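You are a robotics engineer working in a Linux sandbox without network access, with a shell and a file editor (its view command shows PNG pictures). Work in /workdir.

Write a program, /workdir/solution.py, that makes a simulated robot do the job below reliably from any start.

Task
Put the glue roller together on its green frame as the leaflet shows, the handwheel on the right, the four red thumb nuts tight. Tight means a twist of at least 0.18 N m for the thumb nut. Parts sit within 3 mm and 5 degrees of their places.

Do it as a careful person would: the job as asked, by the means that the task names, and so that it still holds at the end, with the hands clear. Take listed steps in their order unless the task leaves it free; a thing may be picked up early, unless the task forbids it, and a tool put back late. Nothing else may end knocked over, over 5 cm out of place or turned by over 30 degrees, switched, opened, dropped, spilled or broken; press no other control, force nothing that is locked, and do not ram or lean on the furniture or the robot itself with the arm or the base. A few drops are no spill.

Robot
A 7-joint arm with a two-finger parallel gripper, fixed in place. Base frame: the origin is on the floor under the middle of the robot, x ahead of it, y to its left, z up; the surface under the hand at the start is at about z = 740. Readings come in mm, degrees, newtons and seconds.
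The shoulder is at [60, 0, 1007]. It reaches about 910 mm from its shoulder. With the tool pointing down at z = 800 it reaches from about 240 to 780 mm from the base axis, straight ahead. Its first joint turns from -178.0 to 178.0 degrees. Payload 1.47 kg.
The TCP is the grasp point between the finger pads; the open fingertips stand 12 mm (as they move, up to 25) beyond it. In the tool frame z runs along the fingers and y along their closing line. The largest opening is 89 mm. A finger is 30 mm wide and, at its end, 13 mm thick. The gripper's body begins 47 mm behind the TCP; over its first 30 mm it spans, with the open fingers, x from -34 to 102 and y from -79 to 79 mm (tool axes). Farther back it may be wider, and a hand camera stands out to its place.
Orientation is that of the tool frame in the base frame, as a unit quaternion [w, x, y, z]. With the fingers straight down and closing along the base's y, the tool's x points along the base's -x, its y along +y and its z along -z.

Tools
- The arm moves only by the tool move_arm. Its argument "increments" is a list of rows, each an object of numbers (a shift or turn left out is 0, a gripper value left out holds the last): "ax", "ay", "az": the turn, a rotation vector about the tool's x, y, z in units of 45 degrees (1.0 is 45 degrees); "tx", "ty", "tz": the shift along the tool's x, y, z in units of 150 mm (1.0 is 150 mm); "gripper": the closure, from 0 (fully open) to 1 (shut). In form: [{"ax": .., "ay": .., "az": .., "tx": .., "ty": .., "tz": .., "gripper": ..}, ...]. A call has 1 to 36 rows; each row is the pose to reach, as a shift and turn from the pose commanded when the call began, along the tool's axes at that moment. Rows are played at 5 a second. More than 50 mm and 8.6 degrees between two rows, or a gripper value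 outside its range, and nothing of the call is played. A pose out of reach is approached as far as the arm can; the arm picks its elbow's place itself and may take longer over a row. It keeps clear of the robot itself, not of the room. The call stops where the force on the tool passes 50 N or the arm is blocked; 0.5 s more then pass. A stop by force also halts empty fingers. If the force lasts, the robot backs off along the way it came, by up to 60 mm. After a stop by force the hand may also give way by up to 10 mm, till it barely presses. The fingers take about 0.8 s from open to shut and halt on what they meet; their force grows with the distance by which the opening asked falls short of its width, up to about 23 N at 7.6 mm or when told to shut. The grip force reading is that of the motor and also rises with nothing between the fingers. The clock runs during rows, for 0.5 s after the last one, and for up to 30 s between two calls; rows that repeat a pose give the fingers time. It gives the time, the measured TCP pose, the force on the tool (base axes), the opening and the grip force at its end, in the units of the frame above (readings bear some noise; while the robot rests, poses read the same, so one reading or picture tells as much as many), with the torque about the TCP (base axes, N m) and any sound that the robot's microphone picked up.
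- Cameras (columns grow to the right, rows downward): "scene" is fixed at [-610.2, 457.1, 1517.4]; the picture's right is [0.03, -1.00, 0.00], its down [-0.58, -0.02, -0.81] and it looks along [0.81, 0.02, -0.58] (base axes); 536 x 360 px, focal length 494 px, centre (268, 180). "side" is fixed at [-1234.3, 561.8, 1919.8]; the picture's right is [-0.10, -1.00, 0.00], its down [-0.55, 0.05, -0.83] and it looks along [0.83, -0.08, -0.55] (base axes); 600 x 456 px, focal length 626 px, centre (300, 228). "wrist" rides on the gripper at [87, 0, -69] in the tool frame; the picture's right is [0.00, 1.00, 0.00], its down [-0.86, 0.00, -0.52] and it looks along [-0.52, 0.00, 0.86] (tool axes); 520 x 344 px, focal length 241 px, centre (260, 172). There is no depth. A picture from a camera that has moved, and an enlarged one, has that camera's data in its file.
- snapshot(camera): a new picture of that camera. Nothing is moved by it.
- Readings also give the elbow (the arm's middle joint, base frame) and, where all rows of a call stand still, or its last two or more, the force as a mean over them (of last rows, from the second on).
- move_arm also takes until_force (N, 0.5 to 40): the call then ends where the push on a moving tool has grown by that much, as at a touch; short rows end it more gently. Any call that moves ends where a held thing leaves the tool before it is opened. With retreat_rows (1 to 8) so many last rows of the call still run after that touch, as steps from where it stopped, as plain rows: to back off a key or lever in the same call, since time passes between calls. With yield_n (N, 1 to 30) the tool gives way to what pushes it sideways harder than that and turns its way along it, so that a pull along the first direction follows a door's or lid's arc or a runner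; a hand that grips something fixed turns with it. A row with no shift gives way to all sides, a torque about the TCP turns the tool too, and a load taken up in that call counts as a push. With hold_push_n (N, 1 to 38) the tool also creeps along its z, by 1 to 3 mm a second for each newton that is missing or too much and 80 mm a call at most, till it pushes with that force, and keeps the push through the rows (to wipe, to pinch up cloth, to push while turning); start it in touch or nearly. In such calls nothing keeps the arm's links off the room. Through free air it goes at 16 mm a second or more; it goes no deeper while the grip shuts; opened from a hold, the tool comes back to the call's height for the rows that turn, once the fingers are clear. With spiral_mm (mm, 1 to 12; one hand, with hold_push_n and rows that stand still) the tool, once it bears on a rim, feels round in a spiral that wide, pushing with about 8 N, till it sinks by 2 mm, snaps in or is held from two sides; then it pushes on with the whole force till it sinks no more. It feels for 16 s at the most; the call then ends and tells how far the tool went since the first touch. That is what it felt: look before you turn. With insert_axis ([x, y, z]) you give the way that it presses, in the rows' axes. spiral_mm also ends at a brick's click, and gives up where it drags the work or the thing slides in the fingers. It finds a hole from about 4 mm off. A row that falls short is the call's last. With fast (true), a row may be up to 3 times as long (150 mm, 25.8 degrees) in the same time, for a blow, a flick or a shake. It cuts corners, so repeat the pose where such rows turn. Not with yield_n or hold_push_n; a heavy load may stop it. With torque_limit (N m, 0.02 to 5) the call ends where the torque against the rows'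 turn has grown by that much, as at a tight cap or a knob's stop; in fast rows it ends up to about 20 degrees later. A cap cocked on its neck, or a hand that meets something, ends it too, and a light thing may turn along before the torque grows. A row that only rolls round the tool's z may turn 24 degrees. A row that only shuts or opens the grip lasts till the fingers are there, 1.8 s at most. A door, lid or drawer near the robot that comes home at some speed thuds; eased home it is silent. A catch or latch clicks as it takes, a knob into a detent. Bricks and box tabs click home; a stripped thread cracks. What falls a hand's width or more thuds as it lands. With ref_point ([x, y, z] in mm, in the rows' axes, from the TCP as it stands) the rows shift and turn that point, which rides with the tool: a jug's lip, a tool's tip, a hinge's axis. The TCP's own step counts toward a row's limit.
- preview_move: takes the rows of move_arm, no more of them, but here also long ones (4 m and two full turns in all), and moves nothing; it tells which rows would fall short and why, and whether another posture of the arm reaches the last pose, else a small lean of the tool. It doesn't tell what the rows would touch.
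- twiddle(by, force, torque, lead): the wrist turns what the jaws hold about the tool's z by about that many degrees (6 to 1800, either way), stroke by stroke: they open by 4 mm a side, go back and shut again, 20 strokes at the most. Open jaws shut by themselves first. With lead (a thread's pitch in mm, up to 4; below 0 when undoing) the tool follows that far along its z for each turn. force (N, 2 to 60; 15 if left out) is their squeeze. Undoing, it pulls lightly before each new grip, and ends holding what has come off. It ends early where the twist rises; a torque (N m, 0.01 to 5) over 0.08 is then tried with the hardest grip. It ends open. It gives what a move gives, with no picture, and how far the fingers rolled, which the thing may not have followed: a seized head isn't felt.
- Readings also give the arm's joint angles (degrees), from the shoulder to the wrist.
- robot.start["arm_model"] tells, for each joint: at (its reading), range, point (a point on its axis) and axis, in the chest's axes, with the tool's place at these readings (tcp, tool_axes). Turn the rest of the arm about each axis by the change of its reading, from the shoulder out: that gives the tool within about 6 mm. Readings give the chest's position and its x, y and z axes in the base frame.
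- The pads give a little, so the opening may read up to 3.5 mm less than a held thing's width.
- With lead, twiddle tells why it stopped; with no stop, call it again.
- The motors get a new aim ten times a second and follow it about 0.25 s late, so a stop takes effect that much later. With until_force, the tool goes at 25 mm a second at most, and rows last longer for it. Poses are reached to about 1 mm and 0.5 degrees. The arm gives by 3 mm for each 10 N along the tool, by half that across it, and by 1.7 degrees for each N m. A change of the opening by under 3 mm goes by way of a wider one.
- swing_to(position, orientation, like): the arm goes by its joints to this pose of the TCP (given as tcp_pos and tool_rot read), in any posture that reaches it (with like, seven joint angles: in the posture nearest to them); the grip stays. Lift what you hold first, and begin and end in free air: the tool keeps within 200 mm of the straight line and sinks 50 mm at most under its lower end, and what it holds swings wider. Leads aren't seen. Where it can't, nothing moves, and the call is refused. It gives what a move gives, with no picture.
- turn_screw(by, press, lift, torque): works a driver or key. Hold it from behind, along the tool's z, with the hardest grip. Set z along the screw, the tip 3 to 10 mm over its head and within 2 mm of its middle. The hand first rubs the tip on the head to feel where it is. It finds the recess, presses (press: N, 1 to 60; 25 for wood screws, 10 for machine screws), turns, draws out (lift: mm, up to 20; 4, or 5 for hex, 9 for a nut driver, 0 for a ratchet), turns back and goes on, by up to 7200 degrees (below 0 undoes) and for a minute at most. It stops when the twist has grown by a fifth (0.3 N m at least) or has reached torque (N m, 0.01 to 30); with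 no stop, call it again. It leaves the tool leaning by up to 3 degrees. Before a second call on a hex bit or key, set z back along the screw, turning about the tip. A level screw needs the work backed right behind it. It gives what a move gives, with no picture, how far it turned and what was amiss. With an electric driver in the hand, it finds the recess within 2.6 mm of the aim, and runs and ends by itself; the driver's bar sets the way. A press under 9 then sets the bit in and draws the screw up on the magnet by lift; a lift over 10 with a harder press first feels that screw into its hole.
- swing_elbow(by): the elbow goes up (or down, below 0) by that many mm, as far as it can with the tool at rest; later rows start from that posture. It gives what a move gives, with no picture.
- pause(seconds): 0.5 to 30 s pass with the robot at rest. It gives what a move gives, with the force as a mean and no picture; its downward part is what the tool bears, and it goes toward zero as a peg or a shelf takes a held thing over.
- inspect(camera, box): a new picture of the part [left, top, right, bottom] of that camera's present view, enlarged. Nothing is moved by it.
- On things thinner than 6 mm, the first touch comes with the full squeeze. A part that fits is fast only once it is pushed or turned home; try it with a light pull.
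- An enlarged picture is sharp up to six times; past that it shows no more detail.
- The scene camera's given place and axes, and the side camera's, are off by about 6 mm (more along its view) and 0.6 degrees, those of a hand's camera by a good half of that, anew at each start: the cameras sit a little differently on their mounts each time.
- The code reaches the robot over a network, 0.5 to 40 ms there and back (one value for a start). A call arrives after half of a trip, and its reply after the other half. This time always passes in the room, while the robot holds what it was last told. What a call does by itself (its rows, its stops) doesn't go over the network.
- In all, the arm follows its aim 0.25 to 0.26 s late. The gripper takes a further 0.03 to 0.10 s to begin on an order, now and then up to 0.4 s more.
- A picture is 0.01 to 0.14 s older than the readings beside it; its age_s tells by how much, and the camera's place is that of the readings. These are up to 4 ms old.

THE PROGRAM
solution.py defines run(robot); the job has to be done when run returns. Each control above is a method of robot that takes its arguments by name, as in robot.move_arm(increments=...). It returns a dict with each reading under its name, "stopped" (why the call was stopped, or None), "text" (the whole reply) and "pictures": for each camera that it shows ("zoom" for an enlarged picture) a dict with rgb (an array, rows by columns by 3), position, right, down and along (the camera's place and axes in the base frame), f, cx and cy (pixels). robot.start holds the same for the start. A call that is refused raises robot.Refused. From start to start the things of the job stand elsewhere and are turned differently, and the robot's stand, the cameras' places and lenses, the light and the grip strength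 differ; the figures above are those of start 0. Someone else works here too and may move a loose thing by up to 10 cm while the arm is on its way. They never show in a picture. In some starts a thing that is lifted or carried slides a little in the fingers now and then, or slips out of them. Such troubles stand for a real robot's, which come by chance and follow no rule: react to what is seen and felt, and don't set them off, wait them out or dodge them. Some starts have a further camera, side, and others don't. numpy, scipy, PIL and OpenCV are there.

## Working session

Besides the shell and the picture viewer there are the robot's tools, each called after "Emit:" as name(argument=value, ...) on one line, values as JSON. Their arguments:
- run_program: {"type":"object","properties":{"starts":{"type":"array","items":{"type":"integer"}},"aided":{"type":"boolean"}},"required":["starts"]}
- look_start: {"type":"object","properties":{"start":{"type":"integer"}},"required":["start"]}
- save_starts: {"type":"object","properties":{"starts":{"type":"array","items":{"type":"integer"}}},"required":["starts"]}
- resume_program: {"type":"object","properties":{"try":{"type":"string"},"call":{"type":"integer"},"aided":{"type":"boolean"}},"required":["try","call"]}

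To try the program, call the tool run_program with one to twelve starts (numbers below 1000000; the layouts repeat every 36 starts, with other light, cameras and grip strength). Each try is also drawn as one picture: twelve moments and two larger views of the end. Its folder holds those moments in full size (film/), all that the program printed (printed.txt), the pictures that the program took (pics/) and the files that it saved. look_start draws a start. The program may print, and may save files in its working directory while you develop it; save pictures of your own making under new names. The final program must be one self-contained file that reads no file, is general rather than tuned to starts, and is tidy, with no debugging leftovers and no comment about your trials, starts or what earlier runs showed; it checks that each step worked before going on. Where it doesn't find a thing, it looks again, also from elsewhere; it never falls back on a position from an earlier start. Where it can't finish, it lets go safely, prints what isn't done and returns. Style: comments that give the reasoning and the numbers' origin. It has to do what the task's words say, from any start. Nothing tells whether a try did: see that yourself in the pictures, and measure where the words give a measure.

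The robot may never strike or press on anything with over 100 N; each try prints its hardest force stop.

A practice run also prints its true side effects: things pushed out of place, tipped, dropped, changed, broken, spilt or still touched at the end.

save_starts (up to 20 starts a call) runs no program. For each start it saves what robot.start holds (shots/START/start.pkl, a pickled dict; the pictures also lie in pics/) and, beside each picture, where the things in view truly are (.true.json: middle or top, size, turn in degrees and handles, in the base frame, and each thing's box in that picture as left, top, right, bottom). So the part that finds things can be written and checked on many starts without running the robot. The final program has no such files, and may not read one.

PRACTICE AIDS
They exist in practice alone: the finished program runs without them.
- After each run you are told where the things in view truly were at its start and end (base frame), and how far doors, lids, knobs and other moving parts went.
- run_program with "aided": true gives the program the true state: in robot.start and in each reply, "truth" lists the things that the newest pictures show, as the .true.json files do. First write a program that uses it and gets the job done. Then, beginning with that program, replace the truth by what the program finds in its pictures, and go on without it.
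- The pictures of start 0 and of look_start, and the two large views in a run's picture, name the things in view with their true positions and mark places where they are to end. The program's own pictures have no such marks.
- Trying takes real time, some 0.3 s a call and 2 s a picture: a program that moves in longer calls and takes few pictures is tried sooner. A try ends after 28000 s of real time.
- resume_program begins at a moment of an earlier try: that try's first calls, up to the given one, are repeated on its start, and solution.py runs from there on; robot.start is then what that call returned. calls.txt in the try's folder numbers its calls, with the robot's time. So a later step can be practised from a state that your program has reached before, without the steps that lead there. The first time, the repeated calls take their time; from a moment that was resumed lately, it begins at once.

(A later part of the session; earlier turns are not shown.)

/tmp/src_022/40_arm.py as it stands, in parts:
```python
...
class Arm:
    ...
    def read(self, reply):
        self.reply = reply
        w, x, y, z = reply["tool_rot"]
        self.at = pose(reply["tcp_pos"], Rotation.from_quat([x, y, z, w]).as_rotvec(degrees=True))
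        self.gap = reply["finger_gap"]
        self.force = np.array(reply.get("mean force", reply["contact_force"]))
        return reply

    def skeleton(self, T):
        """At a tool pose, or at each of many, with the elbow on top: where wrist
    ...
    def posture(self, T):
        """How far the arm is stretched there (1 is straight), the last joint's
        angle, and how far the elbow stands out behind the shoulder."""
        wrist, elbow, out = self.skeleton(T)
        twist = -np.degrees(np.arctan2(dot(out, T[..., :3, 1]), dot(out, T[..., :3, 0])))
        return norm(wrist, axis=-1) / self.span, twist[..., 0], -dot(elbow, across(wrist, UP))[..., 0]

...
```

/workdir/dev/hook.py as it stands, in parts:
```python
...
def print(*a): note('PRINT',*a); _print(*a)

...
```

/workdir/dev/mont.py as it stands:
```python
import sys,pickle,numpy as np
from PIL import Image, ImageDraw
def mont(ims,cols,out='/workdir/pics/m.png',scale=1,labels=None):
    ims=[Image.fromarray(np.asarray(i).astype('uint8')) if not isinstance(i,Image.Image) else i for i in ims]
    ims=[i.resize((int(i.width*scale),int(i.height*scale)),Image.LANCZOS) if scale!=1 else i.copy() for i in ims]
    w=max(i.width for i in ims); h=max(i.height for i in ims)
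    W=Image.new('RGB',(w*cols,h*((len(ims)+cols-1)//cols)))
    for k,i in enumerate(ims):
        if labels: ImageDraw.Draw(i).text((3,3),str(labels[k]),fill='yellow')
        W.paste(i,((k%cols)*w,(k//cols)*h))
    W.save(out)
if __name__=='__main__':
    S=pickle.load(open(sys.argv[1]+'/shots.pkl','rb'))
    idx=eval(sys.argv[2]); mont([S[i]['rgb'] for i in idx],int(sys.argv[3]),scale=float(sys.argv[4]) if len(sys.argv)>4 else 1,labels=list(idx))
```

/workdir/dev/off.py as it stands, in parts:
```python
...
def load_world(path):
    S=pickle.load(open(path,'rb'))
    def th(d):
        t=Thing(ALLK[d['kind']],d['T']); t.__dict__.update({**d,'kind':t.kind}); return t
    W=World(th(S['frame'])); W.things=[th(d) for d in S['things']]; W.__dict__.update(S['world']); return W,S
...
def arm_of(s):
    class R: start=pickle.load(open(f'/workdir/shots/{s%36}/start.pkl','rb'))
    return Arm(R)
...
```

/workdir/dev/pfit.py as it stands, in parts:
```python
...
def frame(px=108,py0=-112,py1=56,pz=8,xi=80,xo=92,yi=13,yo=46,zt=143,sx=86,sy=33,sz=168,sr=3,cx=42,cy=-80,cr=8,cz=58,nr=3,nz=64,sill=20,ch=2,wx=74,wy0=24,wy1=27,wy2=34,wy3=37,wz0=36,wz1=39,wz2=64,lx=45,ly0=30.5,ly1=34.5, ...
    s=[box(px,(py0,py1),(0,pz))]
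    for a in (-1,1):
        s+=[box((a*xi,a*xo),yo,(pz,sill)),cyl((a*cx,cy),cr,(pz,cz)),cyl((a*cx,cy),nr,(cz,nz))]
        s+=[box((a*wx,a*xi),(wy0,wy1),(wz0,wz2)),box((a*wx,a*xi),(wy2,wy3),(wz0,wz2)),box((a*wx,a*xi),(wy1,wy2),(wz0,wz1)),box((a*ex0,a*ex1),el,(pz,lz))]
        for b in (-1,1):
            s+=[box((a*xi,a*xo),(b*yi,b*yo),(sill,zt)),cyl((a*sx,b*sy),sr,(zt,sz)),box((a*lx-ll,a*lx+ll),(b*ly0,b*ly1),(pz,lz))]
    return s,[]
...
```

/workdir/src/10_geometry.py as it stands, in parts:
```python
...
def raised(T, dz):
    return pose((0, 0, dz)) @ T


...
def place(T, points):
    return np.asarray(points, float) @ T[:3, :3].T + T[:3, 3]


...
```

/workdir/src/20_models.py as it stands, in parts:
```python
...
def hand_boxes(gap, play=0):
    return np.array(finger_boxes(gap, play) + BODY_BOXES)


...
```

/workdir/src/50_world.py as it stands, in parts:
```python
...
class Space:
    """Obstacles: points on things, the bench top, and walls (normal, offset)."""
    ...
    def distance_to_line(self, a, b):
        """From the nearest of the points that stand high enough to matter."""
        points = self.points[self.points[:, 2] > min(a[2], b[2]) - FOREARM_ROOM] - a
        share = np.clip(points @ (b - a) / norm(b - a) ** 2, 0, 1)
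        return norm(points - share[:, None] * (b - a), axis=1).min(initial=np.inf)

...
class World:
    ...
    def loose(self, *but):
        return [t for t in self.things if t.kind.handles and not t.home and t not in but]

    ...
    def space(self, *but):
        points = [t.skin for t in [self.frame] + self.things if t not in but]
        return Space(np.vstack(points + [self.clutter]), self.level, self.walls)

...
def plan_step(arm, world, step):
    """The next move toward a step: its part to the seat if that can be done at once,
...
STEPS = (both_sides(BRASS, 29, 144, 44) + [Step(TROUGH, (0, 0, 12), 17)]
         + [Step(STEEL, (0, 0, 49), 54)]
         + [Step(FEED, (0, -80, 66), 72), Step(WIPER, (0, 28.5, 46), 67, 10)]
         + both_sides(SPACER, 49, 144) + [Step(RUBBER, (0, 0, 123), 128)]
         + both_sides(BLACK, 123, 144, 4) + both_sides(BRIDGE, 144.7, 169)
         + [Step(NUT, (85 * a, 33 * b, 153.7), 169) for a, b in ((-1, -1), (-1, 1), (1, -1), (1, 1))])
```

Emit:
run_program(starts=[108,109,111,113,116,117,120,124], aided=true)

```text
start 108: the program ran to its end; ended at 2641 s after 882 calls; force stops 0; side effects: none; picture: runs/027_start108/film.png
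truly, at the start (base frame, mm): steel glue roller middle [29.0, 507.0, 778.0], turned -45.0 degrees; rubber roller middle [82.0, 577.0, 778.0], turned -45.0 degrees; glue trough middle [189.0, 584.0, 754.0], turned -51.0 degrees; feed table middle [654.0, 66.0, 755.0], turned -40.0 degrees; orange wiper bar middle [361.0, 460.0, 765.0], turned -45.0 degrees; brass bearing block middle [397.0, 254.0, 750.0], turned -127.0 degrees; white spacer block middle [477.0, 148.0, 777.0], turned 28.0 degrees; black bearing block middle [611.0, 305.0, 751.0], turned 149.0 degrees; bridge bar middle [583.0, 208.0, 761.0], turned -45.0 degrees; brass bearing block middle [540.0, 363.0, 750.0], turned -11.0 degrees; white spacer block middle [342.0, 190.0, 777.0], turned -61.0 degrees; black bearing block middle [301.0, 462.0, 751.0], turned 77.0 degrees; bridge bar middle [619.0, 173.0, 761.0], turned -45.0 degrees; thumb nut middle [475.0, 306.0, 748.0], turned 75.0 degrees; thumb nut middle [416.0, 167.0, 748.0], turned -60.0 degrees; thumb nut middle [471.0, 395.0, 748.0], turned -159.0 degrees
truly, at the end (base frame, mm): steel glue roller middle [285.0, 367.0, 789.0], turned -45.0 degrees; rubber roller middle [276.0, 375.0, 863.0], turned -45.0 degrees; glue trough middle [276.0, 374.0, 766.0], turned -45.0 degrees; feed table middle [220.0, 318.0, 816.0], turned 135.0 degrees; orange wiper bar middle [297.0, 395.0, 803.0], turned -45.0 degrees; brass bearing block middle [216.0, 435.0, 780.0], turned -45.0 degrees; white spacer block middle [216.0, 435.0, 826.0], turned 135.0 degrees; black bearing block middle [336.0, 314.0, 874.0], turned -45.0 degrees; bridge bar middle [216.0, 434.0, 889.0], turned -45.0 degrees; brass bearing block middle [336.0, 315.0, 780.0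], turned -45.0 degrees; white spacer block middle [336.0, 315.0, 827.0], turned -45.0 degrees; black bearing block middle [216.0, 435.0, 874.0], turned -45.0 degrees; bridge bar middle [337.0, 314.0, 889.0], turned -45.0 degrees; thumb nut middle [192.0, 411.0, 902.0], turned 40.0 degrees; thumb nut middle [239.0, 458.0, 902.0], turned -73.0 degrees; thumb nut middle [359.0, 338.0, 902.0], turned 153.0 degrees
glue trough: the glue trough slipped out of the fingers
thumb nut: the fingers closed to 0 mm on the thumb nut, not 26
thumb nut: the thumb nut is not where it was seen
The glue roller is together; the thumb nuts bore 0.30, 0.30, 0.30, 0.30 N m.
{'aside': 193, 'swings': 10, 'back': 113} 2675 {'move_arm': (660, 1309), 'snapshot': (2, 1), 'inspect': (193, 109), 'swing_elbow': (10, 8), 'swing_to': (1, 3), 'twiddle': (16, 752)}

start 109: the program ran to its end; ended at 2725 s after 915 calls; force stops 0; side effects: none; picture: runs/027_start109/film.png
truly, at the start (base frame, mm): steel glue roller middle [65.0, 472.0, 778.0], turned -45.0 degrees; rubber roller middle [117.0, 541.0, 778.0], turned -45.0 degrees; glue trough middle [212.0, 562.0, 754.0], turned -36.0 degrees; feed table middle [699.0, 75.0, 750.0], turned -127.0 degrees; orange wiper bar middle [396.0, 424.0, 765.0], turned -45.0 degrees; brass bearing block middle [453.0, 210.0, 750.0], turned -136.0 degrees; white spacer block middle [559.0, 106.0, 777.0], turned -92.0 degrees; black bearing block middle [139.0, 331.0, 751.0], turned -154.0 degrees; bridge bar middle [619.0, 173.0, 761.0], turned -45.0 degrees; brass bearing block middle [211.0, 434.0, 750.0], turned 51.0 degrees; white spacer block middle [652.0, 304.0, 777.0], turned 128.0 degrees; black bearing block middle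 [586.0, -63.0, 751.0], turned 160.0 degrees; bridge bar middle [654.0, 138.0, 761.0], turned -45.0 degrees; thumb nut middle [421.0, 120.0, 748.0], turned 54.0 degrees; thumb nut middle [526.0, 215.0, 748.0], turned -119.0 degrees; thumb nut middle [546.0, 361.0, 748.0], turned 152.0 degrees
truly, at the end (base frame, mm): steel glue roller middle [320.0, 331.0, 789.0], turned -45.0 degrees; rubber roller middle [312.0, 339.0, 863.0], turned -45.0 degrees; glue trough middle [311.0, 340.0, 766.0], turned -45.0 degrees; feed table middle [254.0, 283.0, 816.0], turned -45.0 degrees; orange wiper bar middle [331.0, 360.0, 803.0], turned 135.0 degrees; brass bearing block middle [371.0, 279.0, 780.0], turned -45.0 degrees; white spacer block middle [372.0, 279.0, 827.0], turned -45.0 degrees; black bearing block middle [251.0, 399.0, 874.0], turned 135.0 degrees; bridge bar middle [251.0, 399.0, 889.0], turned -45.0 degrees; brass bearing block middle [251.0, 399.0, 780.0], turned 135.0 degrees; white spacer block middle [251.0, 399.0, 827.0], turned 135.0 degrees; black bearing block middle [371.0, 279.0, 874.0], turned 134.0 degrees; bridge bar middle [372.0, 279.0, 889.0], turned -45.0 degrees; thumb nut middle [395.0, 303.0, 902.0], turned 13.0 degrees; thumb nut middle [228.0, 376.0, 902.0], turned -133.0 degrees; thumb nut middle [274.0, 423.0, 902.0], turned 162.0 degrees
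orange wiper bar: the orange wiper bar slipped out of the fingers
black bearing block: the fingers closed to 0 mm on the black bearing block, not 20
black bearing block: the black bearing block is not where it was seen
The glue roller is together; the thumb nuts bore 0.30, 0.30, 0.30, 0.30 N m.
{'aside': 178, 'swings': 10, 'back': 114} 2720 {'move_arm': (690, 1370), 'snapshot': (2, 1), 'inspect': (197, 110), 'swing_elbow': (10, 7), 'twiddle': (16, 703)}

start 111: the program ran to its end; ended at 2329 s after 782 calls; force stops 0; side effects: none; picture: runs/027_start111/film.png
truly, at the start (base frame, mm): steel glue roller middle [-6.0, 613.0, 778.0], turned -45.0 degrees; rubber roller middle [47.0, 683.0, 778.0], turned -45.0 degrees; glue trough middle [140.0, 694.0, 754.0], turned -42.0 degrees; feed table middle [456.0, 134.0, 763.0], turned -35.0 degrees; orange wiper bar middle [325.0, 566.0, 765.0], turned -45.0 degrees; brass bearing block middle [373.0, 459.0, 750.0], turned -153.0 degrees; white spacer block middle [286.0, 318.0, 777.0], turned 42.0 degrees; black bearing block middle [642.0, 210.0, 751.0], turned -3.0 degrees; bridge bar middle [548.0, 315.0, 761.0], turned -45.0 degrees; brass bearing block middle [187.0, 326.0, 750.0], turned 59.0 degrees; white spacer block middle [314.0, 273.0, 777.0], turned 164.0 degrees; black bearing block middle [433.0, 575.0, 751.0], turned 60.0 degrees; bridge bar middle [583.0, 279.0, 761.0], turned -45.0 degrees; thumb nut middle [383.0, 346.0, 748.0], turned 71.0 degrees; thumb nut middle [404.0, 410.0, 748.0], turned 16.0 degrees; thumb nut middle [415.0, 288.0, 748.0], turned 39.0 degrees
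truly, at the end (base frame, mm): steel glue roller middle [249.0, 473.0, 789.0], turned -45.0 degrees; rubber roller middle [241.0, 480.0, 863.0], turned -45.0 degrees; glue trough middle [240.0, 480.0, 766.0], turned 135.0 degrees; feed table middle [184.0, 425.0, 816.0], turned 135.0 degrees; orange wiper bar middle [261.0, 501.0, 803.0], turned -45.0 degrees; brass bearing block middle [301.0, 421.0, 780.0], turned 135.0 degrees; white spacer block middle [180.0, 541.0, 827.0], turned -45.0 degrees; black bearing block middle [301.0, 420.0, 874.0], turned -45.0 degrees; bridge bar middle [181.0, 541.0, 889.0], turned -45.0 degrees; brass bearing block middle [181.0, 541.0, 780.0], turned -45.0 degrees; white spacer block middle [301.0, 421.0, 827.0], turned 135.0 degrees; black bearing block middle [180.0, 541.0, 874.0], turned -45.0 degrees; bridge bar middle [301.0, 421.0, 889.0], turned -45.0 degrees; thumb nut middle [277.0, 397.0, 902.0], turned -21.0 degrees; thumb nut middle [324.0, 444.0, 902.0], turned -23.0 degrees; thumb nut middle [157.0, 518.0, 902.0], turned 18.0 degrees
brass bearing block: the fingers closed to 0 mm on the brass bearing block, not 20
brass bearing block: the brass bearing block is not where it was seen
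The glue roller is together; the thumb nuts bore 0.30, 0.30, 0.30, 0.30 N m.
{'aside': 132, 'swings': 5, 'back': 102} 2528 {'move_arm': (591, 1226), 'snapshot': (2, 1), 'inspect': (168, 92), 'swing_elbow': (5, 5), 'twiddle': (16, 823)}

start 113: the program ran to its end; ended at 2503 s after 846 calls; force stops 0; side effects: none; picture: runs/027_start113/film.png
truly, at the start (base frame, mm): steel glue roller middle [100.0, 578.0, 778.0], turned -45.0 degrees; rubber roller middle [153.0, 647.0, 778.0], turned -45.0 degrees; glue trough middle [258.0, 652.0, 754.0], turned -45.0 degrees; feed table middle [598.0, 131.0, 767.0], turned 45.0 degrees; orange wiper bar middle [431.0, 530.0, 765.0], turned -45.0 degrees; brass bearing block middle [159.0, 424.0, 750.0], turned -118.0 degrees; white spacer block middle [690.0, 13.0, 777.0], turned -121.0 degrees; black bearing block middle [455.0, 180.0, 751.0], turned 114.0 degrees; bridge bar middle [654.0, 279.0, 761.0], turned -45.0 degrees; brass bearing block middle [366.0, 253.0, 750.0], turned 42.0 degrees; white spacer block middle [785.0, 248.0, 777.0], turned 164.0 degrees; black bearing block middle [750.0, 122.0, 751.0], turned -9.0 degrees; bridge bar middle [689.0, 244.0, 761.0], turned -45.0 degrees; thumb nut middle [481.0, 299.0, 748.0], turned 48.0 degrees; thumb nut middle [551.0, 332.0, 748.0], turned 20.0 degrees; thumb nut middle [520.0, 529.0, 748.0], turned -14.0 degrees
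truly, at the end (base frame, mm): steel glue roller middle [355.0, 437.0, 789.0], turned -45.0 degrees; rubber roller middle [346.0, 446.0, 863.0], turned -45.0 degrees; glue trough middle [347.0, 445.0, 766.0], turned -45.0 degrees; feed table middle [289.0, 389.0, 816.0], turned 135.0 degrees; orange wiper bar middle [366.0, 466.0, 803.0], turned -45.0 degrees; brass bearing block middle [287.0, 505.0, 780.0], turned 135.0 degrees; white spacer block middle [407.0, 385.0, 827.0], turned 135.0 degrees; black bearing block middle [287.0, 505.0, 874.0], turned 135.0 degrees; bridge bar middle [287.0, 505.0, 889.0], turned -45.0 degrees; brass bearing block middle [407.0, 385.0, 780.0], turned 135.0 degrees; white spacer block middle [286.0, 505.0, 826.0], turned -45.0 degrees; black bearing block middle [407.0, 385.0, 874.0], turned -45.0 degrees; bridge bar middle [407.0, 385.0, 889.0], turned -45.0 degrees; thumb nut middle [383.0, 362.0, 902.0], turned 98.0 degrees; thumb nut middle [310.0, 529.0, 902.0], turned -19.0 degrees; thumb nut middle [430.0, 409.0, 902.0], turned -119.0 degrees
white spacer block: the arm fell short of a pose
white spacer block: the arm was stopped: stopped in row 10: the held thing left the tool; the commanded pose is now the measured one
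thumb nut: the fingers closed to 0 mm on the thumb nut, not 26
thumb nut: the thumb nut is no longer where it was seen
The glue roller is together; the thumb nuts bore 0.30, 0.30, 0.30, 0.30 N m.
{'aside': 79, 'swings': 1, 'back': 77} 2669 {'move_arm': (635, 1343), 'snapshot': (2, 1), 'inspect': (191, 108), 'swing_elbow': (1, 1), 'swing_to': (1, 1), 'twiddle': (16, 776)}

start 116: the program ran to its end; ended at 2613 s after 892 calls; force stops 0; side effects: none; picture: runs/027_start116/film.png
truly, at the start (base frame, mm): steel glue roller middle [379.0, 438.0, 778.0], turned -90.0 degrees; rubber roller middle [466.0, 450.0, 778.0], turned -90.0 degrees; glue trough middle [545.0, 401.0, 754.0], turned -87.0 degrees; feed table middle [598.0, -63.0, 758.0], turned -33.0 degrees; orange wiper bar middle [580.0, 170.0, 765.0], turned -90.0 degrees; brass bearing block middle [311.0, 201.0, 750.0], turned -11.0 degrees; white spacer block middle [451.0, -43.0, 777.0], turned -178.0 degrees; black bearing block middle [532.0, 292.0, 751.0], turned 139.0 degrees; bridge bar middle [560.0, -165.0, 761.0], turned -90.0 degrees; brass bearing block middle [377.0, -89.0, 750.0], turned 127.0 degrees; white spacer block middle [671.0, 140.0, 777.0], turned -154.0 degrees; black bearing block middle [396.0, -335.0, 751.0], turned 5.0 degrees; bridge bar middle [560.0, -215.0, 761.0], turned -90.0 degrees; thumb nut middle [507.0, 23.0, 748.0], turned 122.0 degrees; thumb nut middle [557.0, -77.0, 750.0], turned 19.0 degrees; thumb nut middle [570.0, 46.0, 748.0], turned 73.0 degrees
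truly, at the end (base frame, mm): steel glue roller middle [461.0, 158.0, 789.0], turned -90.0 degrees; rubber roller middle [460.0, 169.0, 863.0], turned -90.0 degrees; glue trough middle [461.0, 169.0, 766.0], turned -90.0 degrees; feed table middle [380.0, 169.0, 816.0], turned -90.0 degrees; orange wiper bar middle [489.0, 170.0, 803.0], turned -90.0 degrees; brass bearing block middle [460.0, 85.0, 780.0], turned 90.0 degrees; white spacer block middle [460.0, 85.0, 827.0], turned -90.0 degrees; black bearing block middle [460.0, 255.0, 874.0], turned 90.0 degrees; bridge bar middle [460.0, 255.0, 889.0], turned -90.0 degrees; brass bearing block middle [460.0, 255.0, 780.0], turned 90.0 degrees; white spacer block middle [460.0, 255.0, 826.0], turned -90.0 degrees; black bearing block middle [460.0, 85.0, 874.0], turned 90.0 degrees; bridge bar middle [459.0, 85.0, 889.0], turned -90.0 degrees; thumb nut middle [493.0, 255.0, 902.0], turned 24.0 degrees; thumb nut middle [427.0, 85.0, 902.0], turned -13.0 degrees; thumb nut middle [427.0, 255.0, 902.0], turned 57.0 degrees
brass bearing block: the arm was stopped: stopped in row 6: the held thing left the tool; the commanded pose is now the measured one
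brass bearing block: the brass bearing block has slid in the fingers too far to be seated
orange wiper bar: the orange wiper bar slipped out of the fingers
The glue roller is together; the thumb nuts bore 0.30, 0.30, 0.30, 0.30 N m.
{'aside': 161, 'swings': 10, 'back': 115} 2647 {'move_arm': (661, 1319), 'snapshot': (2, 1), 'inspect': (203, 112), 'swing_elbow': (10, 8), 'twiddle': (16, 716)}

start 117: the program ran to its end; ended at 2628 s after 870 calls; force stops 0; side effects: none; picture: runs/027_start117/film.png
truly, at the start (base frame, mm): steel glue roller middle [65.0, 543.0, 778.0], turned -45.0 degrees; rubber roller middle [117.0, 612.0, 778.0], turned -45.0 degrees; glue trough middle [168.0, 678.0, 754.0], turned -38.0 degrees; feed table middle [594.0, 22.0, 760.0], turned -32.0 degrees; orange wiper bar middle [396.0, 495.0, 765.0], turned -45.0 degrees; brass bearing block middle [148.0, 385.0, 750.0], turned 158.0 degrees; white spacer block middle [411.0, 250.0, 777.0], turned 48.0 degrees; black bearing block middle [747.0, 194.0, 751.0], turned 154.0 degrees; bridge bar middle [619.0, 244.0, 761.0], turned -45.0 degrees; brass bearing block middle [554.0, 412.0, 750.0], turned 67.0 degrees; white spacer block middle [451.0, 105.0, 777.0], turned 5.0 degrees; black bearing block middle [483.0, 390.0, 751.0], turned -114.0 degrees; bridge bar middle [654.0, 208.0, 761.0], turned -45.0 degrees; thumb nut middle [428.0, 188.0, 748.0], turned 175.0 degrees; thumb nut middle [483.0, 227.0, 748.0], turned 174.0 degrees; thumb nut middle [522.0, 507.0, 748.0], turned 99.0 degrees
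truly, at the end (base frame, mm): steel glue roller middle [320.0, 402.0, 789.0], turned -45.0 degrees; rubber roller middle [311.0, 411.0, 863.0], turned -45.0 degrees; glue trough middle [312.0, 410.0, 766.0], turned -45.0 degrees; feed table middle [255.0, 354.0, 816.0], turned 135.0 degrees; orange wiper bar middle [332.0, 430.0, 803.0], turned -45.0 degrees; brass bearing block middle [251.0, 471.0, 780.0], turned 135.0 degrees; white spacer block middle [371.0, 349.0, 827.0], turned 135.0 degrees; black bearing block middle [371.0, 349.0, 874.0], turned 135.0 degrees; bridge bar middle [251.0, 469.0, 889.0], turned -45.0 degrees; brass bearing block middle [372.0, 350.0, 780.0], turned 135.0 degrees; white spacer block middle [251.0, 470.0, 826.0], turned -45.0 degrees; black bearing block middle [251.0, 470.0, 874.0], turned -45.0 degrees; bridge bar middle [371.0, 348.0, 889.0], turned -45.0 degrees; thumb nut middle [348.0, 327.0, 902.0], turned 134.0 degrees; thumb nut middle [395.0, 373.0, 902.0], turned 129.0 degrees; thumb nut middle [228.0, 447.0, 902.0], turned -168.0 degrees
orange wiper bar: the orange wiper bar slipped out of the fingers
The glue roller is together; the thumb nuts bore 0.30, 0.30, 0.30, 0.30 N m.
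{'aside': 99, 'swings': 4, 'back': 104} 2684 {'move_arm': (666, 1313), 'snapshot': (2, 1), 'inspect': (182, 100), 'swing_elbow': (4, 2), 'twiddle': (16, 748)}

start 120: the program ran to its end; ended at 996 s after 458 calls; force stops 0; side effects: none; picture: runs/027_start120/film.png
truly, at the start (base frame, mm): steel glue roller middle [-6.0, 613.0, 778.0], turned -45.0 degrees; rubber roller middle [47.0, 683.0, 778.0], turned -45.0 degrees; glue trough middle [136.0, 696.0, 754.0], turned -45.0 degrees; feed table middle [585.0, 202.0, 759.0], turned -133.0 degrees; orange wiper bar middle [325.0, 566.0, 765.0], turned -45.0 degrees; brass bearing block middle [116.0, 402.0, 750.0], turned -154.0 degrees; white spacer block middle [309.0, 334.0, 777.0], turned 82.0 degrees; black bearing block middle [562.0, 454.0, 751.0], turned -119.0 degrees; bridge bar middle [548.0, 315.0, 761.0], turned -45.0 degrees; brass bearing block middle [442.0, 602.0, 750.0], turned -127.0 degrees; white spacer block middle [711.0, 265.0, 777.0], turned 102.0 degrees; black bearing block middle [467.0, 440.0, 751.0], turned 159.0 degrees; bridge bar middle [583.0, 279.0, 761.0], turned -45.0 degrees; thumb nut middle [397.0, 314.0, 748.0], turned 131.0 degrees; thumb nut middle [411.0, 374.0, 748.0], turned -45.0 degrees; thumb nut middle [414.0, 477.0, 748.0], turned 92.0 degrees
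truly, at the end (base frame, mm): steel glue roller middle [-6.0, 613.0, 778.0], turned -45.0 degrees; rubber roller middle [47.0, 683.0, 778.0], turned -45.0 degrees; glue trough middle [136.0, 696.0, 754.0], turned -45.0 degrees; feed table middle [585.0, 202.0, 759.0], turned -133.0 degrees; orange wiper bar middle [325.0, 566.0, 765.0], turned -45.0 degrees; brass bearing block middle [180.0, 541.0, 780.0], turned 135.0 degrees; white spacer block middle [309.0, 334.0, 777.0], turned 82.0 degrees; black bearing block middle [562.0, 454.0, 751.0], turned -119.0 degrees; bridge bar middle [548.0, 315.0, 761.0], turned -45.0 degrees; brass bearing block middle [442.0, 602.0, 750.0], turned -127.0 degrees; white spacer block middle [711.0, 265.0, 777.0], turned 102.0 degrees; black bearing block middle [467.0, 440.0, 751.0], turned 159.0 degrees; bridge bar middle [583.0, 279.0, 761.0], turned -45.0 degrees; thumb nut middle [397.0, 314.0, 748.0], turned 131.0 degrees; thumb nut middle [411.0, 374.0, 748.0], turned -45.0 degrees; thumb nut middle [414.0, 477.0, 748.0], turned 92.0 degrees
brass bearing block: the fingers met something on the way to the brass bearing block
brass bearing block: the fingers met something on the way to the brass bearing block
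brass bearing block: the fingers met something on the way to the brass bearing block
brass bearing block: the fingers met something on the way to the brass bearing block
brass bearing block: the fingers met something on the way to the brass bearing block
brass bearing block: the fingers met something on the way to the brass bearing block
brass bearing block: the fingers met something on the way to the brass bearing block
brass bearing block: the fingers met something on the way to the brass bearing block
brass bearing block: the fingers met something on the way to the brass bearing block
brass bearing block: the fingers met something on the way to the brass bearing block
brass bearing block: the fingers met something on the way to the brass bearing block
brass bearing block: the fingers met something on the way to the brass bearing block
Stopped: the brass bearing block could not be fitted. Not done: brass bearing block, glue trough, steel glue roller, feed table, orange wiper bar, white spacer block, white spacer block, rubber roller, black bearing block, black bearing block, bridge bar, bridge bar, thumb nut, thumb nut, thumb nut, thumb nut
{'aside': 98, 'swings': 7, 'back': 98} 1069 {'move_arm': (367, 611), 'snapshot': (2, 1), 'inspect': (82, 47), 'swing_elbow': (7, 5)}

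start 124: the program ran to its end; ended at 2447 s after 846 calls; force stops 0; side effects: none; picture: runs/027_start124/film.png
truly, at the start (base frame, mm): steel glue roller middle [329.0, 688.0, 778.0], turned -90.0 degrees; rubber roller middle [416.0, 700.0, 778.0], turned -90.0 degrees; glue trough middle [490.0, 648.0, 754.0], turned -89.0 degrees; feed table middle [280.0, 25.0, 756.0], turned 95.0 degrees; orange wiper bar middle [530.0, 420.0, 765.0], turned -90.0 degrees; brass bearing block middle [488.0, 404.0, 750.0], turned 150.0 degrees; white spacer block middle [328.0, 270.0, 777.0], turned 94.0 degrees; black bearing block middle [574.0, 323.0, 751.0], turned -65.0 degrees; bridge bar middle [510.0, 85.0, 761.0], turned -90.0 degrees; brass bearing block middle [616.0, 419.0, 750.0], turned -34.0 degrees; white spacer block middle [635.0, 195.0, 777.0], turned 105.0 degrees; black bearing block middle [394.0, -58.0, 751.0], turned 64.0 degrees; bridge bar middle [510.0, 35.0, 761.0], turned -90.0 degrees; thumb nut middle [466.0, 237.0, 748.0], turned 17.0 degrees; thumb nut middle [516.0, 196.0, 748.0], turned 72.0 degrees; thumb nut middle [635.0, 299.0, 748.0], turned 18.0 degrees
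truly, at the end (base frame, mm): steel glue roller middle [410.0, 407.0, 789.0], turned -90.0 degrees; rubber roller middle [409.0, 420.0, 863.0], turned -90.0 degrees; glue trough middle [410.0, 421.0, 766.0], turned -90.0 degrees; feed table middle [330.0, 420.0, 816.0], turned -90.0 degrees; orange wiper bar middle [438.0, 420.0, 803.0], turned -90.0 degrees; brass bearing block middle [410.0, 505.0, 780.0], turned 90.0 degrees; white spacer block middle [410.0, 335.0, 827.0], turned 90.0 degrees; black bearing block middle [410.0, 335.0, 874.0], turned -90.0 degrees; bridge bar middle [410.0, 505.0, 889.0], turned -90.0 degrees; brass bearing block middle [410.0, 335.0, 780.0], turned -90.0 degrees; white spacer block middle [410.0, 505.0, 827.0], turned 90.0 degrees; black bearing block middle [410.0, 505.0, 874.0], turned 90.0 degrees; bridge bar middle [411.0, 335.0, 889.0], turned -91.0 degrees; thumb nut middle [377.0, 505.0, 902.0], turned -65.0 degrees; thumb nut middle [443.0, 335.0, 902.0], turned 22.0 degrees; thumb nut middle [377.0, 335.0, 902.0], turned -147.0 degrees
The glue roller is together; the thumb nuts bore 0.30, 0.30, 0.30, 0.30 N m.
{'aside': 128, 'swings': 7, 'back': 135} 2579 {'move_arm': (659, 1307), 'snapshot': (2, 2), 'inspect': (162, 87), 'swing_elbow': (7, 6), 'twiddle': (16, 820)}
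```

```bash
cd /workdir; dev/L 027_start120 250 | tail -n +8 | head -70
```

```text
last look [0.3, 0.2, -0.0, -0.0, 0.0, 0.1] 0.95
in hand False 0.91 0.92 0.92 [-0.7, -0.5, 1.0, -0.1, 0.1, -0.1]
fall 35.58
down [-0.2, -0.1, 115.9, -0.1, 0.2, -0.2] [-0.14 -0.57 0.8 ]
down [0.6, 0.8, 83.9, 0.0, 0.2, -0.2] [ 1.91 1.77 -0.4 ]
down [0.6, 0.8, 37.2, -0.0, 0.1, -0.2] [2.01 1.95 0.34]
seat [-0.4, 0.1, -0.1, -0.1, -0.4, -0.3] 0.95 2
== brass 187.3
examined brass [0.7, -0.1, -0.1, 0.0, -0.0, -0.1] 0.96 2 [56.7, 228.0, 0.0, -0.0, -0.1, 98.0] 0
plan brass aside 25.91 8 34
last look [0.1, 0.1, 0.0, -0.0, -0.0, -0.1] 0.94
STOP stopped in row 10: the arm was blocked (hand on something outside) gap 50.1 [437.3 598.3 840.5]
PRINT brass: the fingers met something on the way to the brass
examined brass [-0.3, 0.0, -0.0, 0.0, -0.0, 0.1] 0.93 2 [56.8, 227.7, 0.1, -0.0, -0.1, 98.2] 0
plan brass aside 33.87 8 34
last look [0.4, 0.0, 0.0, -0.0, -0.0, -0.1] 0.94
STOP stopped in row 9: the arm was blocked (hand on something outside) gap 50.1 [434.6 599.4 838.4]
PRINT brass: the fingers met something on the way to the brass
examined brass [0.1, -0.1, -0.0, -0.0, -0.0, -0.1] 0.95 2 [56.8, 227.8, 0.1, 0.0, -0.1, 98.1] 0
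plan brass aside 41.82 8 34
last look [0.3, 0.2, 0.0, -0.0, -0.0, -0.1] 0.95
STOP stopped in row 10: the arm was blocked (hand on something outside) gap 50.2 [438.7 598.3 839.5]
PRINT brass: the fingers met something on the way to the brass
examined brass [-0.0, 0.1, -0.1, -0.0, -0.0, -0.2] 0.93 2 [56.8, 227.8, 0.1, 0.0, -0.1, 97.9] 0
plan brass aside 49.72 8 34
last look [0.3, 0.2, 0.0, -0.0, -0.0, 0.1] 0.95
STOP stopped in row 9: the arm was blocked (hand on something outside) gap 49.9 [437.8 599.7 839.7]
PRINT brass: the fingers met something on the way to the brass
examined brass [0.2, 0.0, -0.0, -0.0, -0.0, 0.3] 0.9 2 [56.7, 228.0, 0.1, 0.0, -0.1, 98.2] 0
plan brass aside 57.87 8 34
last look [0.0, -0.2, 0.0, -0.0, -0.0, -0.0] 0.95
STOP stopped in row 11: the arm was blocked (hand on something outside) gap 50.1 [438.3 606.4 837.3]
PRINT brass: the fingers met something on the way to the brass
examined brass [-0.1, -0.0, -0.0, -0.0, -0.0, -0.4] 0.95 2 [56.7, 227.9, 0.1, 0.0, -0.1, 97.8] 0
plan brass aside 65.69 8 34
last look [0.1, -0.1, 0.0, 0.0, -0.0, 0.1] 0.94
STOP stopped in row 9: the arm was blocked (hand on something outside) gap 50.0 [437.9 599.8 841.8]
PRINT brass: the fingers met something on the way to the brass
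examined brass [-0.1, -0.1, -0.1, -0.0, -0.0, 0.1] 0.96 2 [56.9, 227.8, 0.1, 0.0, -0.1, 97.9] 0
plan brass aside 73.66 8 34
last look [0.5, 0.1, 0.0, -0.0, -0.0, 0.0] 0.96
STOP stopped in row 10: the arm was blocked (hand on something outside) gap 49.8 [435.9 602.7 837.7]
PRINT brass: the fingers met something on the way to the brass
examined brass [0.0, -0.0, -0.0, 0.0, -0.0, 0.1] 0.92 2 [56.9, 227.9, 0.1, 0.0, -0.1, 98.0] 0
plan brass aside 81.68 8 34
last look [0.2, 0.2, 0.0, -0.0, -0.0, 0.1] 0.96
STOP stopped in row 13: the arm was blocked (hand on something outside) gap 50.0 [430.7 608. 829.2]
PRINT brass: the fingers met something on the way to the brass
examined brass [-0.0, 0.2, -0.1, -0.0, -0.0, 0.0] 0.94 2 [56.7, 227.8, 0.1, 0.0, -0.1, 98.0] 0
plan brass aside 89.66 8 34
last look [0.4, -0.1, 0.0, -0.0, -0.0, -0.1] 0.94
STOP stopped in row 10: the arm was blocked (hand on something outside) gap 50.3 [434.9 602.7 837.6]
PRINT brass: the fingers met something on the way to the brass
examined brass [0.1, 0.0, -0.1, -0.0, -0.0, 0.3] 0.92 2 [56.7, 227.9, 0.1, 0.0, -0.1, 98.3] 0
plan brass aside 97.79 8 34
last look [0.2, -0.1, 0.0, -0.0, -0.0, -0.4] 0.93
STOP stopped in row 11: the arm was blocked (hand on something outside) gap 49.9 [434.4 605.8 834.3]
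PRINT brass: the fingers met something on the way to the brass
examined brass [-0.1, -0.2, -0.1, -0.0, -0.0, -0.4] 0.93 2 [56.9, 227.8, 0.1, 0.0, -0.1, 97.9] 0
plan brass aside 105.59 8 34
last look [0.5, -0.0, 0.0, -0.0, -0.0, 0.1] 0.95
STOP stopped in row 10: the arm was blocked (hand on something outside) gap 50.0 [437.1 597.6 840.1]
PRINT brass: the fingers met something on the way to the brass
examined brass [0.2, -0.1, -0.0, 0.0, -0.0, 0.1] 0.92 2 [56.9, 228.1, 0.1, 0.0, -0.1, 98.0] 0
plan brass aside 113.66 8 34
last look [0.2, 0.3, 0.0, 0.0, -0.0, -0.1] 0.95
STOP stopped in row 10: the arm was blocked (hand on something outside) gap 49.8 [434.6 603.6 836.7]
PRINT brass: the fingers met something on the way to the brass
PRINT Stopped: the brass could not be fitted. Not done: brass, glue trough, steel glue roller, feed table, orange wiper bar, white spacer block, white spacer block, rubber roller, black, black, bridge bar, bridge bar, thumb nut, thumb nut, thumb nut,
```

View /workdir/runs/027_start120/film.png

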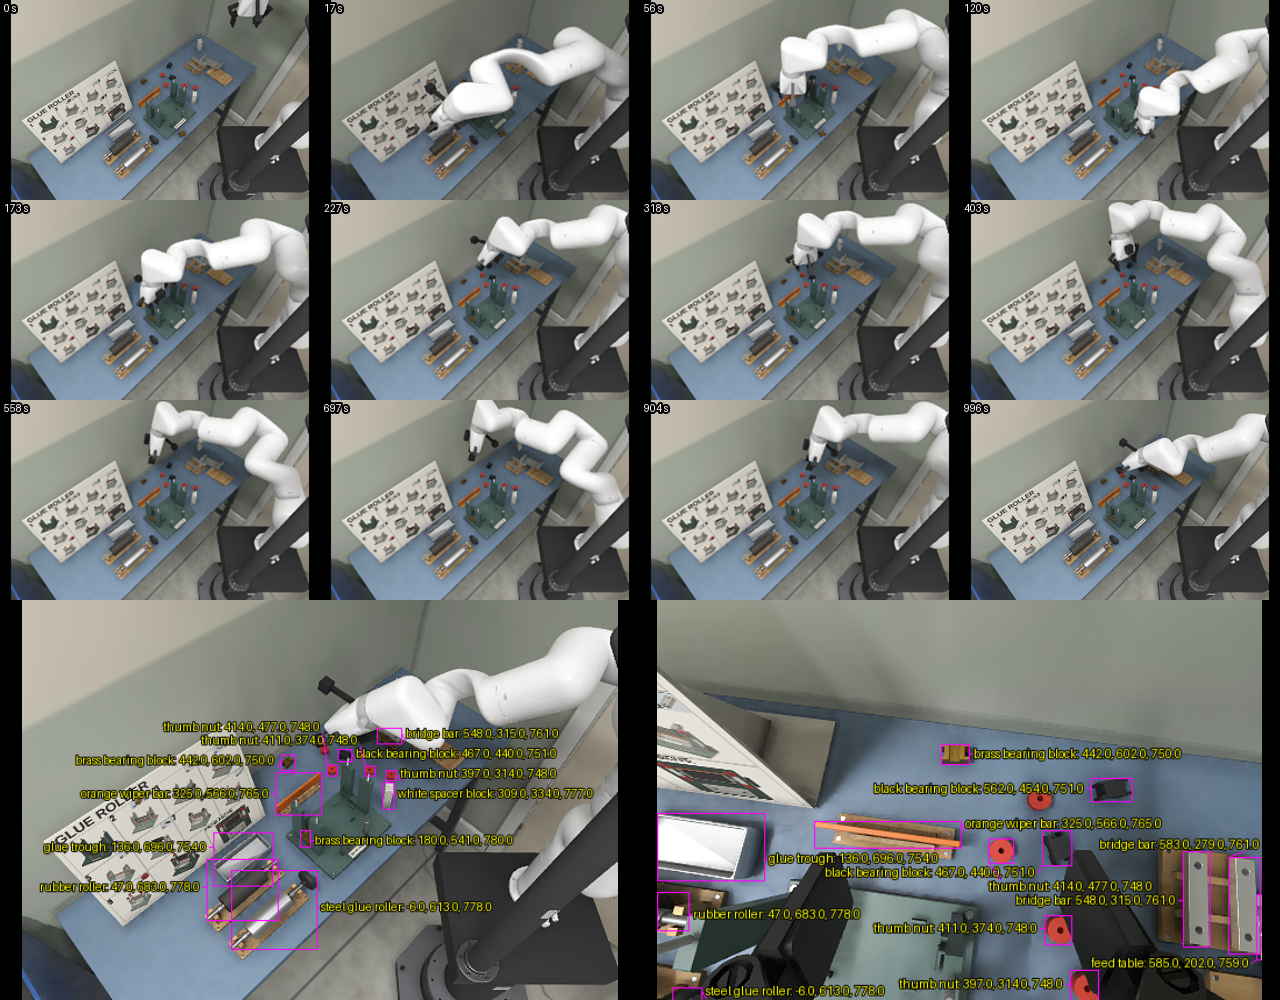

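```bash
cd /workdir && sed -n 30,70p dev/off.py; cat > /tmp/t1.py <<'EOF'
exec(open('/workdir/dev/off.py').read())
W=load_world('runs/027_start120/state1.pkl'); arm=arm_of(120)
F=W.frame.T; print('shoulder',place(inv(F),arm.shoulder),[(w[1]-w[0]@F[:3,3]) for w in W.walls])
for t in W.loose(): t.examined=True
p,f=plan_step(arm,W,STEPS[1]); T=p.thing.T@p.grip.T
print(inv(F)@T, arm.posture(T))
for dz in (0,40,85):
    P=raised(T,dz); w,e,o=arm.skeleton(P); print(dz,'tcp',place(inv(F),P[:3,3]),'wrist',place(inv(F),w+arm.shoulder),'elbow',place(inv(F),e+arm.shoulder),W.space().distance_to_line(arm.shoulder+w,arm.shoulder+e))
    c=place(inv(F)@P,hand_boxes(50)[:,[0,1,2],Space.CORNERS].reshape(-1,3)); print(c.min(0),c.max(0))
EOF
timeout 300 python3 /tmp/t1.py; grep -n "hand_boxes" -A22 src/20_models.py | sed -n 1,60p
```

```text
def load_scan(d):
    F,top,walls,clutter,vs=pickle.load(open(d+'/scan.pkl','rb')); views=[]
    for x in vs:
        v=View.__new__(View); v.__dict__.update(x); v.rgb=(x['rgb']*v.balance).astype(np.float32); v.fingers=[(fingers_shape(89),x['fingers'])]; v.maps={}; views.append(v)
    W=World(Thing(FRAME,F)); W.top,W.walls,W.clutter=top,walls,clutter
    h=Surveyor.__new__(Surveyor); h.world=W; h.map_bench(views); h.map_leaflet()
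    return W,views
import json
from PIL import Image
ALLK={k.name:k for k in PARTS+[FRAME]+WOODEN_RESTS}
def load_world(path):
    S=pickle.load(open(path,'rb'))
    def th(d):
        t=Thing(ALLK[d['kind']],d['T']); t.__dict__.update({**d,'kind':t.kind}); return t
    W=World(th(S['frame'])); W.things=[th(d) for d in S['things']]; W.__dict__.update(S['world']); return W,S
_small={}
def raw_of(d,n):
    sm=lambda f:cv2.resize(cv2.imread(f),(52,34),interpolation=cv2.INTER_AREA).astype(float)
    if d not in _small: pics=sorted(glob.glob(d+'/pics/*zoom.png')); _small[d]=pics,np.array([sm(f) for f in pics])
    pics,small=_small[d]; return pics[np.abs(small-sm(glob.glob(f'{d}/v{int(n):03d}*')[0])).mean((1,2,3)).argmin()]
def view_of(f,mount,gap=89):
    j=json.load(open(f[:-3]+'json')); j['rgb']=np.array(Image.open(f).convert('RGB')); v=View(j,mount)
    return v
def arm_of(s):
    class R: start=pickle.load(open(f'/workdir/shots/{s%36}/start.pkl','rb'))
    return Arm(R)
def d6(T): return np.r_[T[:3,3],turn_of(T)].round(1)

def note(*a): print('  ',*[round(float(x),2) if isinstance(x,(float,np.floating)) else x for x in a])
def keep(*a): pass
def record(*a): pass
def load_rec(path):
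    W,S=load_world(path); views=[]
    for x in S['views']:
        v=View.__new__(View); v.__dict__.update(x); v.rgb=(cv2.imdecode(x['rgb'],1)*v.balance).astype(np.float32); v.fingers=[(fingers_shape(g),T) for g,T in x['fingers']]; v.maps={}; views.append(v)
    S['what']=W.things[S['what']] if isinstance(S['what'],int) else [ALLK[k] for k in S['what']]
    return W,views,S
187:def hand_boxes(gap, play=0):
188-    return np.array(finger_boxes(gap, play) + BODY_BOXES)
189-
190-
191-@lru_cache(16)
192-def fingers_shape(gap):
193-    """The fingers as the wrist camera sees them, with a millimetre to spare."""
194-    return Shape([box(*(b + [-1, 1])) for b in finger_boxes(gap)], step=20)
195-
196-Traceback (most recent call last):
  File "/tmp/t1.py", line 3, in <module>
    F=W.frame.T; print('shoulder',place(inv(F),arm.shoulder),[(w[1]-w[0]@F[:3,3]) for w in W.walls])
      ^^^^^^^
AttributeError: 'tuple' object has no attribute 'frame'
```

```bash
cd /workdir && sed -i 's/^W=load_world/W,S=load_world/' /tmp/t1.py && timeout 300 python3 /tmp/t1.py; sed -n 165,190p src/20_models.py; ls runs/027_start120/film
```

```text
shoulder [ 212.76 -467.82  267.04] [np.float64(638.0), np.float64(638.0), np.float64(289.99999999999994)]
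[[ -0.11   0.99  -0.09  58.46]
 [  0.76   0.14   0.64 215.31]
 [  0.64   0.    -0.77  32.28]
 [  0.     0.     0.     1.  ]] Posture(stretch=np.float64(0.8240259696155141), twist=array(-7.74), behind=np.float64(-262.71848506605045), bend=array(12.))
0 tcp [ 58.46 215.31  32.28] wrist [156.42  61.3  214.92] elbow [ 184.79 -206.63  425.98] 87.02931144885287
[-24.55  11.69   4.88] [153.65 262.67 257.17]
40 tcp [ 58.43 215.3   72.28] wrist [140.02  25.31 226.94] elbow [ 176.7  -224.61  454.63] 78.37754521639252
[-24.58  11.68  44.88] [153.62 262.66 297.17]
85 tcp [ 58.39 215.28 117.28] wrist [115.6    8.34 260.72] elbow [ 167.32 -246.09  479.04] 298.11719778001594
[-24.62  11.67  89.88] [153.58 262.65 342.17]
def tip_depth(gap):
    """How far the fingertips stand beyond the TCP: they swing on 51 mm links."""
    return np.sqrt(51 ** 2 - (gap / 2 - 9) ** 2) - 25.7


def finger_boxes(gap, play=0):
    """The room that the fingers take as they open from gap by play a side."""
    tip, inner, outer = max(tip_depth(gap), tip_depth(gap + 2 * play)), gap / 2, gap / 2 + play
    return [b for a in SIDES for b in (
        spans(15.5, (inner * a, (outer + 8.5) * a), (tip - 41, tip)),            # pad and its plate
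        spans(7.5, (inner * a, (outer + 15) * a), (tip - 45, tip - 8)),          # backing
        spans(14, (min(inner + 5, 22) * a, (outer + 20) * a), (-50, tip - 41)),  # link
        spans(10, (inner * a, (outer + 36) * a), (-60, tip - 46)))]              # heel


BODY_BOXES = [spans(25.5, 51, (-75, -46.5)), spans(29, 53, (-100, -72)), spans(40, 55, (-260, -100)),
              spans(7, 87, (-92, -43)),                                          # outer knuckles
              spans((72, 111), 19, (-102, -62)), spans((25, 85), 8, (-135, -92)),  # camera, its arm
              spans((-56, -28), 22, (-130, -80))]                                # cable box


@lru_cache(None)
def hand_boxes(gap, play=0):
    return np.array(finger_boxes(gap, play) + BODY_BOXES)


00_0s.png
01_17s.png
02_56s.png
03_120s.png
04_173s.png
05_227s.png
06_318s.png
07_403s.png
08_558s.png
09_697s.png
10_904s.png
11_996s.png
```

```bash
cd /workdir && for s in 109 117; do echo "#### $s"; dev/L 027_start$s 170 | sed -n '/== orange/,/== white/p'; done
```

```text
#### 109
== orange wiper bar 555.4
examined orange wiper bar [0.2, -0.8, -0.0, -0.0, -0.0, -0.0] 0.96 2 [0.1, 120.1, 8.1, -0.0, 0.1, -179.9] 0
plan orange wiper bar seat 7.37 8 6
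last look [0.5, -0.4, -0.0, 0.0, -0.0, -0.0] 0.99
DROP orange wiper bar [-0.7, 69.4, 0.9, 0.1, 0.0, 180.0] [-21.4, 0.0, 48.8, -180.0, 0.0, -0.1]
PRINT orange wiper bar: the orange wiper bar slipped out of the fingers
suspects [(973, [-0.9, 93.8, 2.8]), (811, [-0.8, 93.9, 2.8])]
examined orange wiper bar [-0.4, -0.0, 33.8, 180.0, 0.0, 0.1] 0.94 3 [-1.5, 60.0, 2.8, -90.0, 0.3, -0.3] 2
FIND ['orange wiper bar'] -> [('orange wiper bar', [-1.5, 60.0, 2.8, -90.0, 0.3, -0.3])]
plan orange wiper bar aside 0 0 0
dragged [-63.79 63.59 0.61] [-63.61 63.67 -0.01] [-0.04 -1.37 6.99]
examined orange wiper bar [0.7, 0.0, -1.5, -0.0, -0.4, -0.0] 0.93 3 [-91.0, 58.3, 2.8, -90.0, 0.0, -0.0] 2
plan orange wiper bar aside 36.98 2 34
last look [-0.7, 0.0, 0.2, -0.0, 0.1, 0.0] 0.92
in hand True 0.64 0.81 1.0 [-2.1, -0.1, 0.5, -0.1, -0.2, -0.4]
examined orange wiper bar [0.0, -0.0, 0.5, -0.1, -0.0, 0.1] 0.98 2 [-284.3, 106.3, 78.0, 46.7, 80.9, -46.6] 1
plan orange wiper bar aside 20.44 8 6
last look [0.0, 0.4, 0.0, 0.0, -0.0, -0.0] 0.96
in hand False 0.66 0.84 0.87 [-1.0, 0.7, 7.6, 0.2, 20.7, 0.2]
examined orange wiper bar [0.2, -0.4, -0.0, 0.0, 0.0, -0.1] 0.99 2 [-443.6, -27.8, -0.0, 0.0, 0.0, 89.9] 0
plan orange wiper bar seat 7.1 8 6
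last look [0.1, 0.3, -0.0, -0.0, -0.0, -0.0] 0.96
in hand False 0.83 0.92 0.96 [0.5, 0.5, -0.5, -0.1, 0.9, -0.0]
fall 0.0
down [0.5, -0.1, 0.1, 0.1, 0.0, 0.3] [0.49 0.64 0.1 ]
seat [1.5, 0.7, -0.6, 0.3, 0.1, 0.2] 0.99 2
== white spacer block 982.4
#### 117
== orange wiper bar 501.2
examined orange wiper bar [0.7, -0.7, -0.0, -0.0, 0.0, 0.0] 0.92 2 [-0.7, 120.1, 8.1, -0.1, 0.1, -179.9] 0
plan orange wiper bar seat 7.28 8 6
last look [-0.3, 0.1, -0.0, 0.0, -0.0, -0.1] 0.98
DROP orange wiper bar [1.1, 68.7, 1.1, -0.1, 0.0, -179.9] [-20.9, 0.0, 48.9, -180.0, 0.0, -0.0]
PRINT orange wiper bar: the orange wiper bar slipped out of the fingers
suspects [(305, [4.4, 88.0, 6.0]), (278, [1.4, 89.7, 2.8])]
examined orange wiper bar [3.2, 8.8, 30.9, 0.5, 179.2, -16.1] 0.94 3 [1.3, 56.1, 2.8, -90.0, -0.0, 0.1] 2
FIND ['orange wiper bar'] -> [('orange wiper bar', [1.3, 56.1, 2.8, -90.0, -0.0, 0.1])]
examined black [0.5, 0.1, -1.2, 0.1, -0.2, 0.0] 0.96 3 [136.0, 107.3, -1.2, 0.3, -0.0, 111.1] 0
examined thumb nut [0.4, 0.1, -0.1, 0.0, -0.0, 0.0] 0.98 3 [80.9, 217.7, -0.1, 0.1, 0.0, 54.6] 0
plan orange wiper bar aside 0 0 0
dragged [-42.07 43.61 -0.07] [-42.41 42.44 -0.04] [ 0.89 -1.31 5.69]
examined orange wiper bar [-0.2, 0.5, -0.3, 0.5, -0.2, -0.2] 0.94 3 [-59.6, 56.9, 2.4, -89.4, -0.3, 0.0] 2
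plan orange wiper bar aside 34.21 5 34
last look [-1.0, 0.0, -0.1, -0.0, 0.3, 0.1] 0.94
in hand False 0.85 0.88 0.99 [-1.2, 0.8, 1.6, 0.6, 0.1, -0.3]
examined orange wiper bar [0.0, -0.2, -0.3, -0.6, -0.0, -0.0] 0.89 2 [213.1, 59.2, 78.0, -24.0, 87.7, 24.0] 1
plan orange wiper bar aside 12.78 8 6
last look [0.0, 0.0, 0.6, -0.0, 0.0, -0.0] 0.81
in hand False 0.76 0.99 0.98 [-1.6, 0.2, -0.7, -0.0, 0.7, 0.1]
examined orange wiper bar [-0.0, -0.0, -0.0, 0.0, 0.0, -0.2] 0.87 2 [228.0, 68.0, -0.0, 0.0, -0.0, -150.2] 0
plan orange wiper bar seat 7.02 8 6
last look [0.1, -0.2, -0.0, -0.0, 0.0, -0.0] 0.94
in hand False 0.88 0.92 0.97 [1.2, 0.2, -3.9, -0.1, -1.6, 0.0]
fall 0.0
down [-0.2, -0.1, 0.1, -0.3, 0.1, 0.2] [-0.57 -0.57 0.7 ]
seat [-0.9, 0.1, -1.6, -0.0, 0.3, -0.1] 0.83 2
== white spacer block 974.4
```

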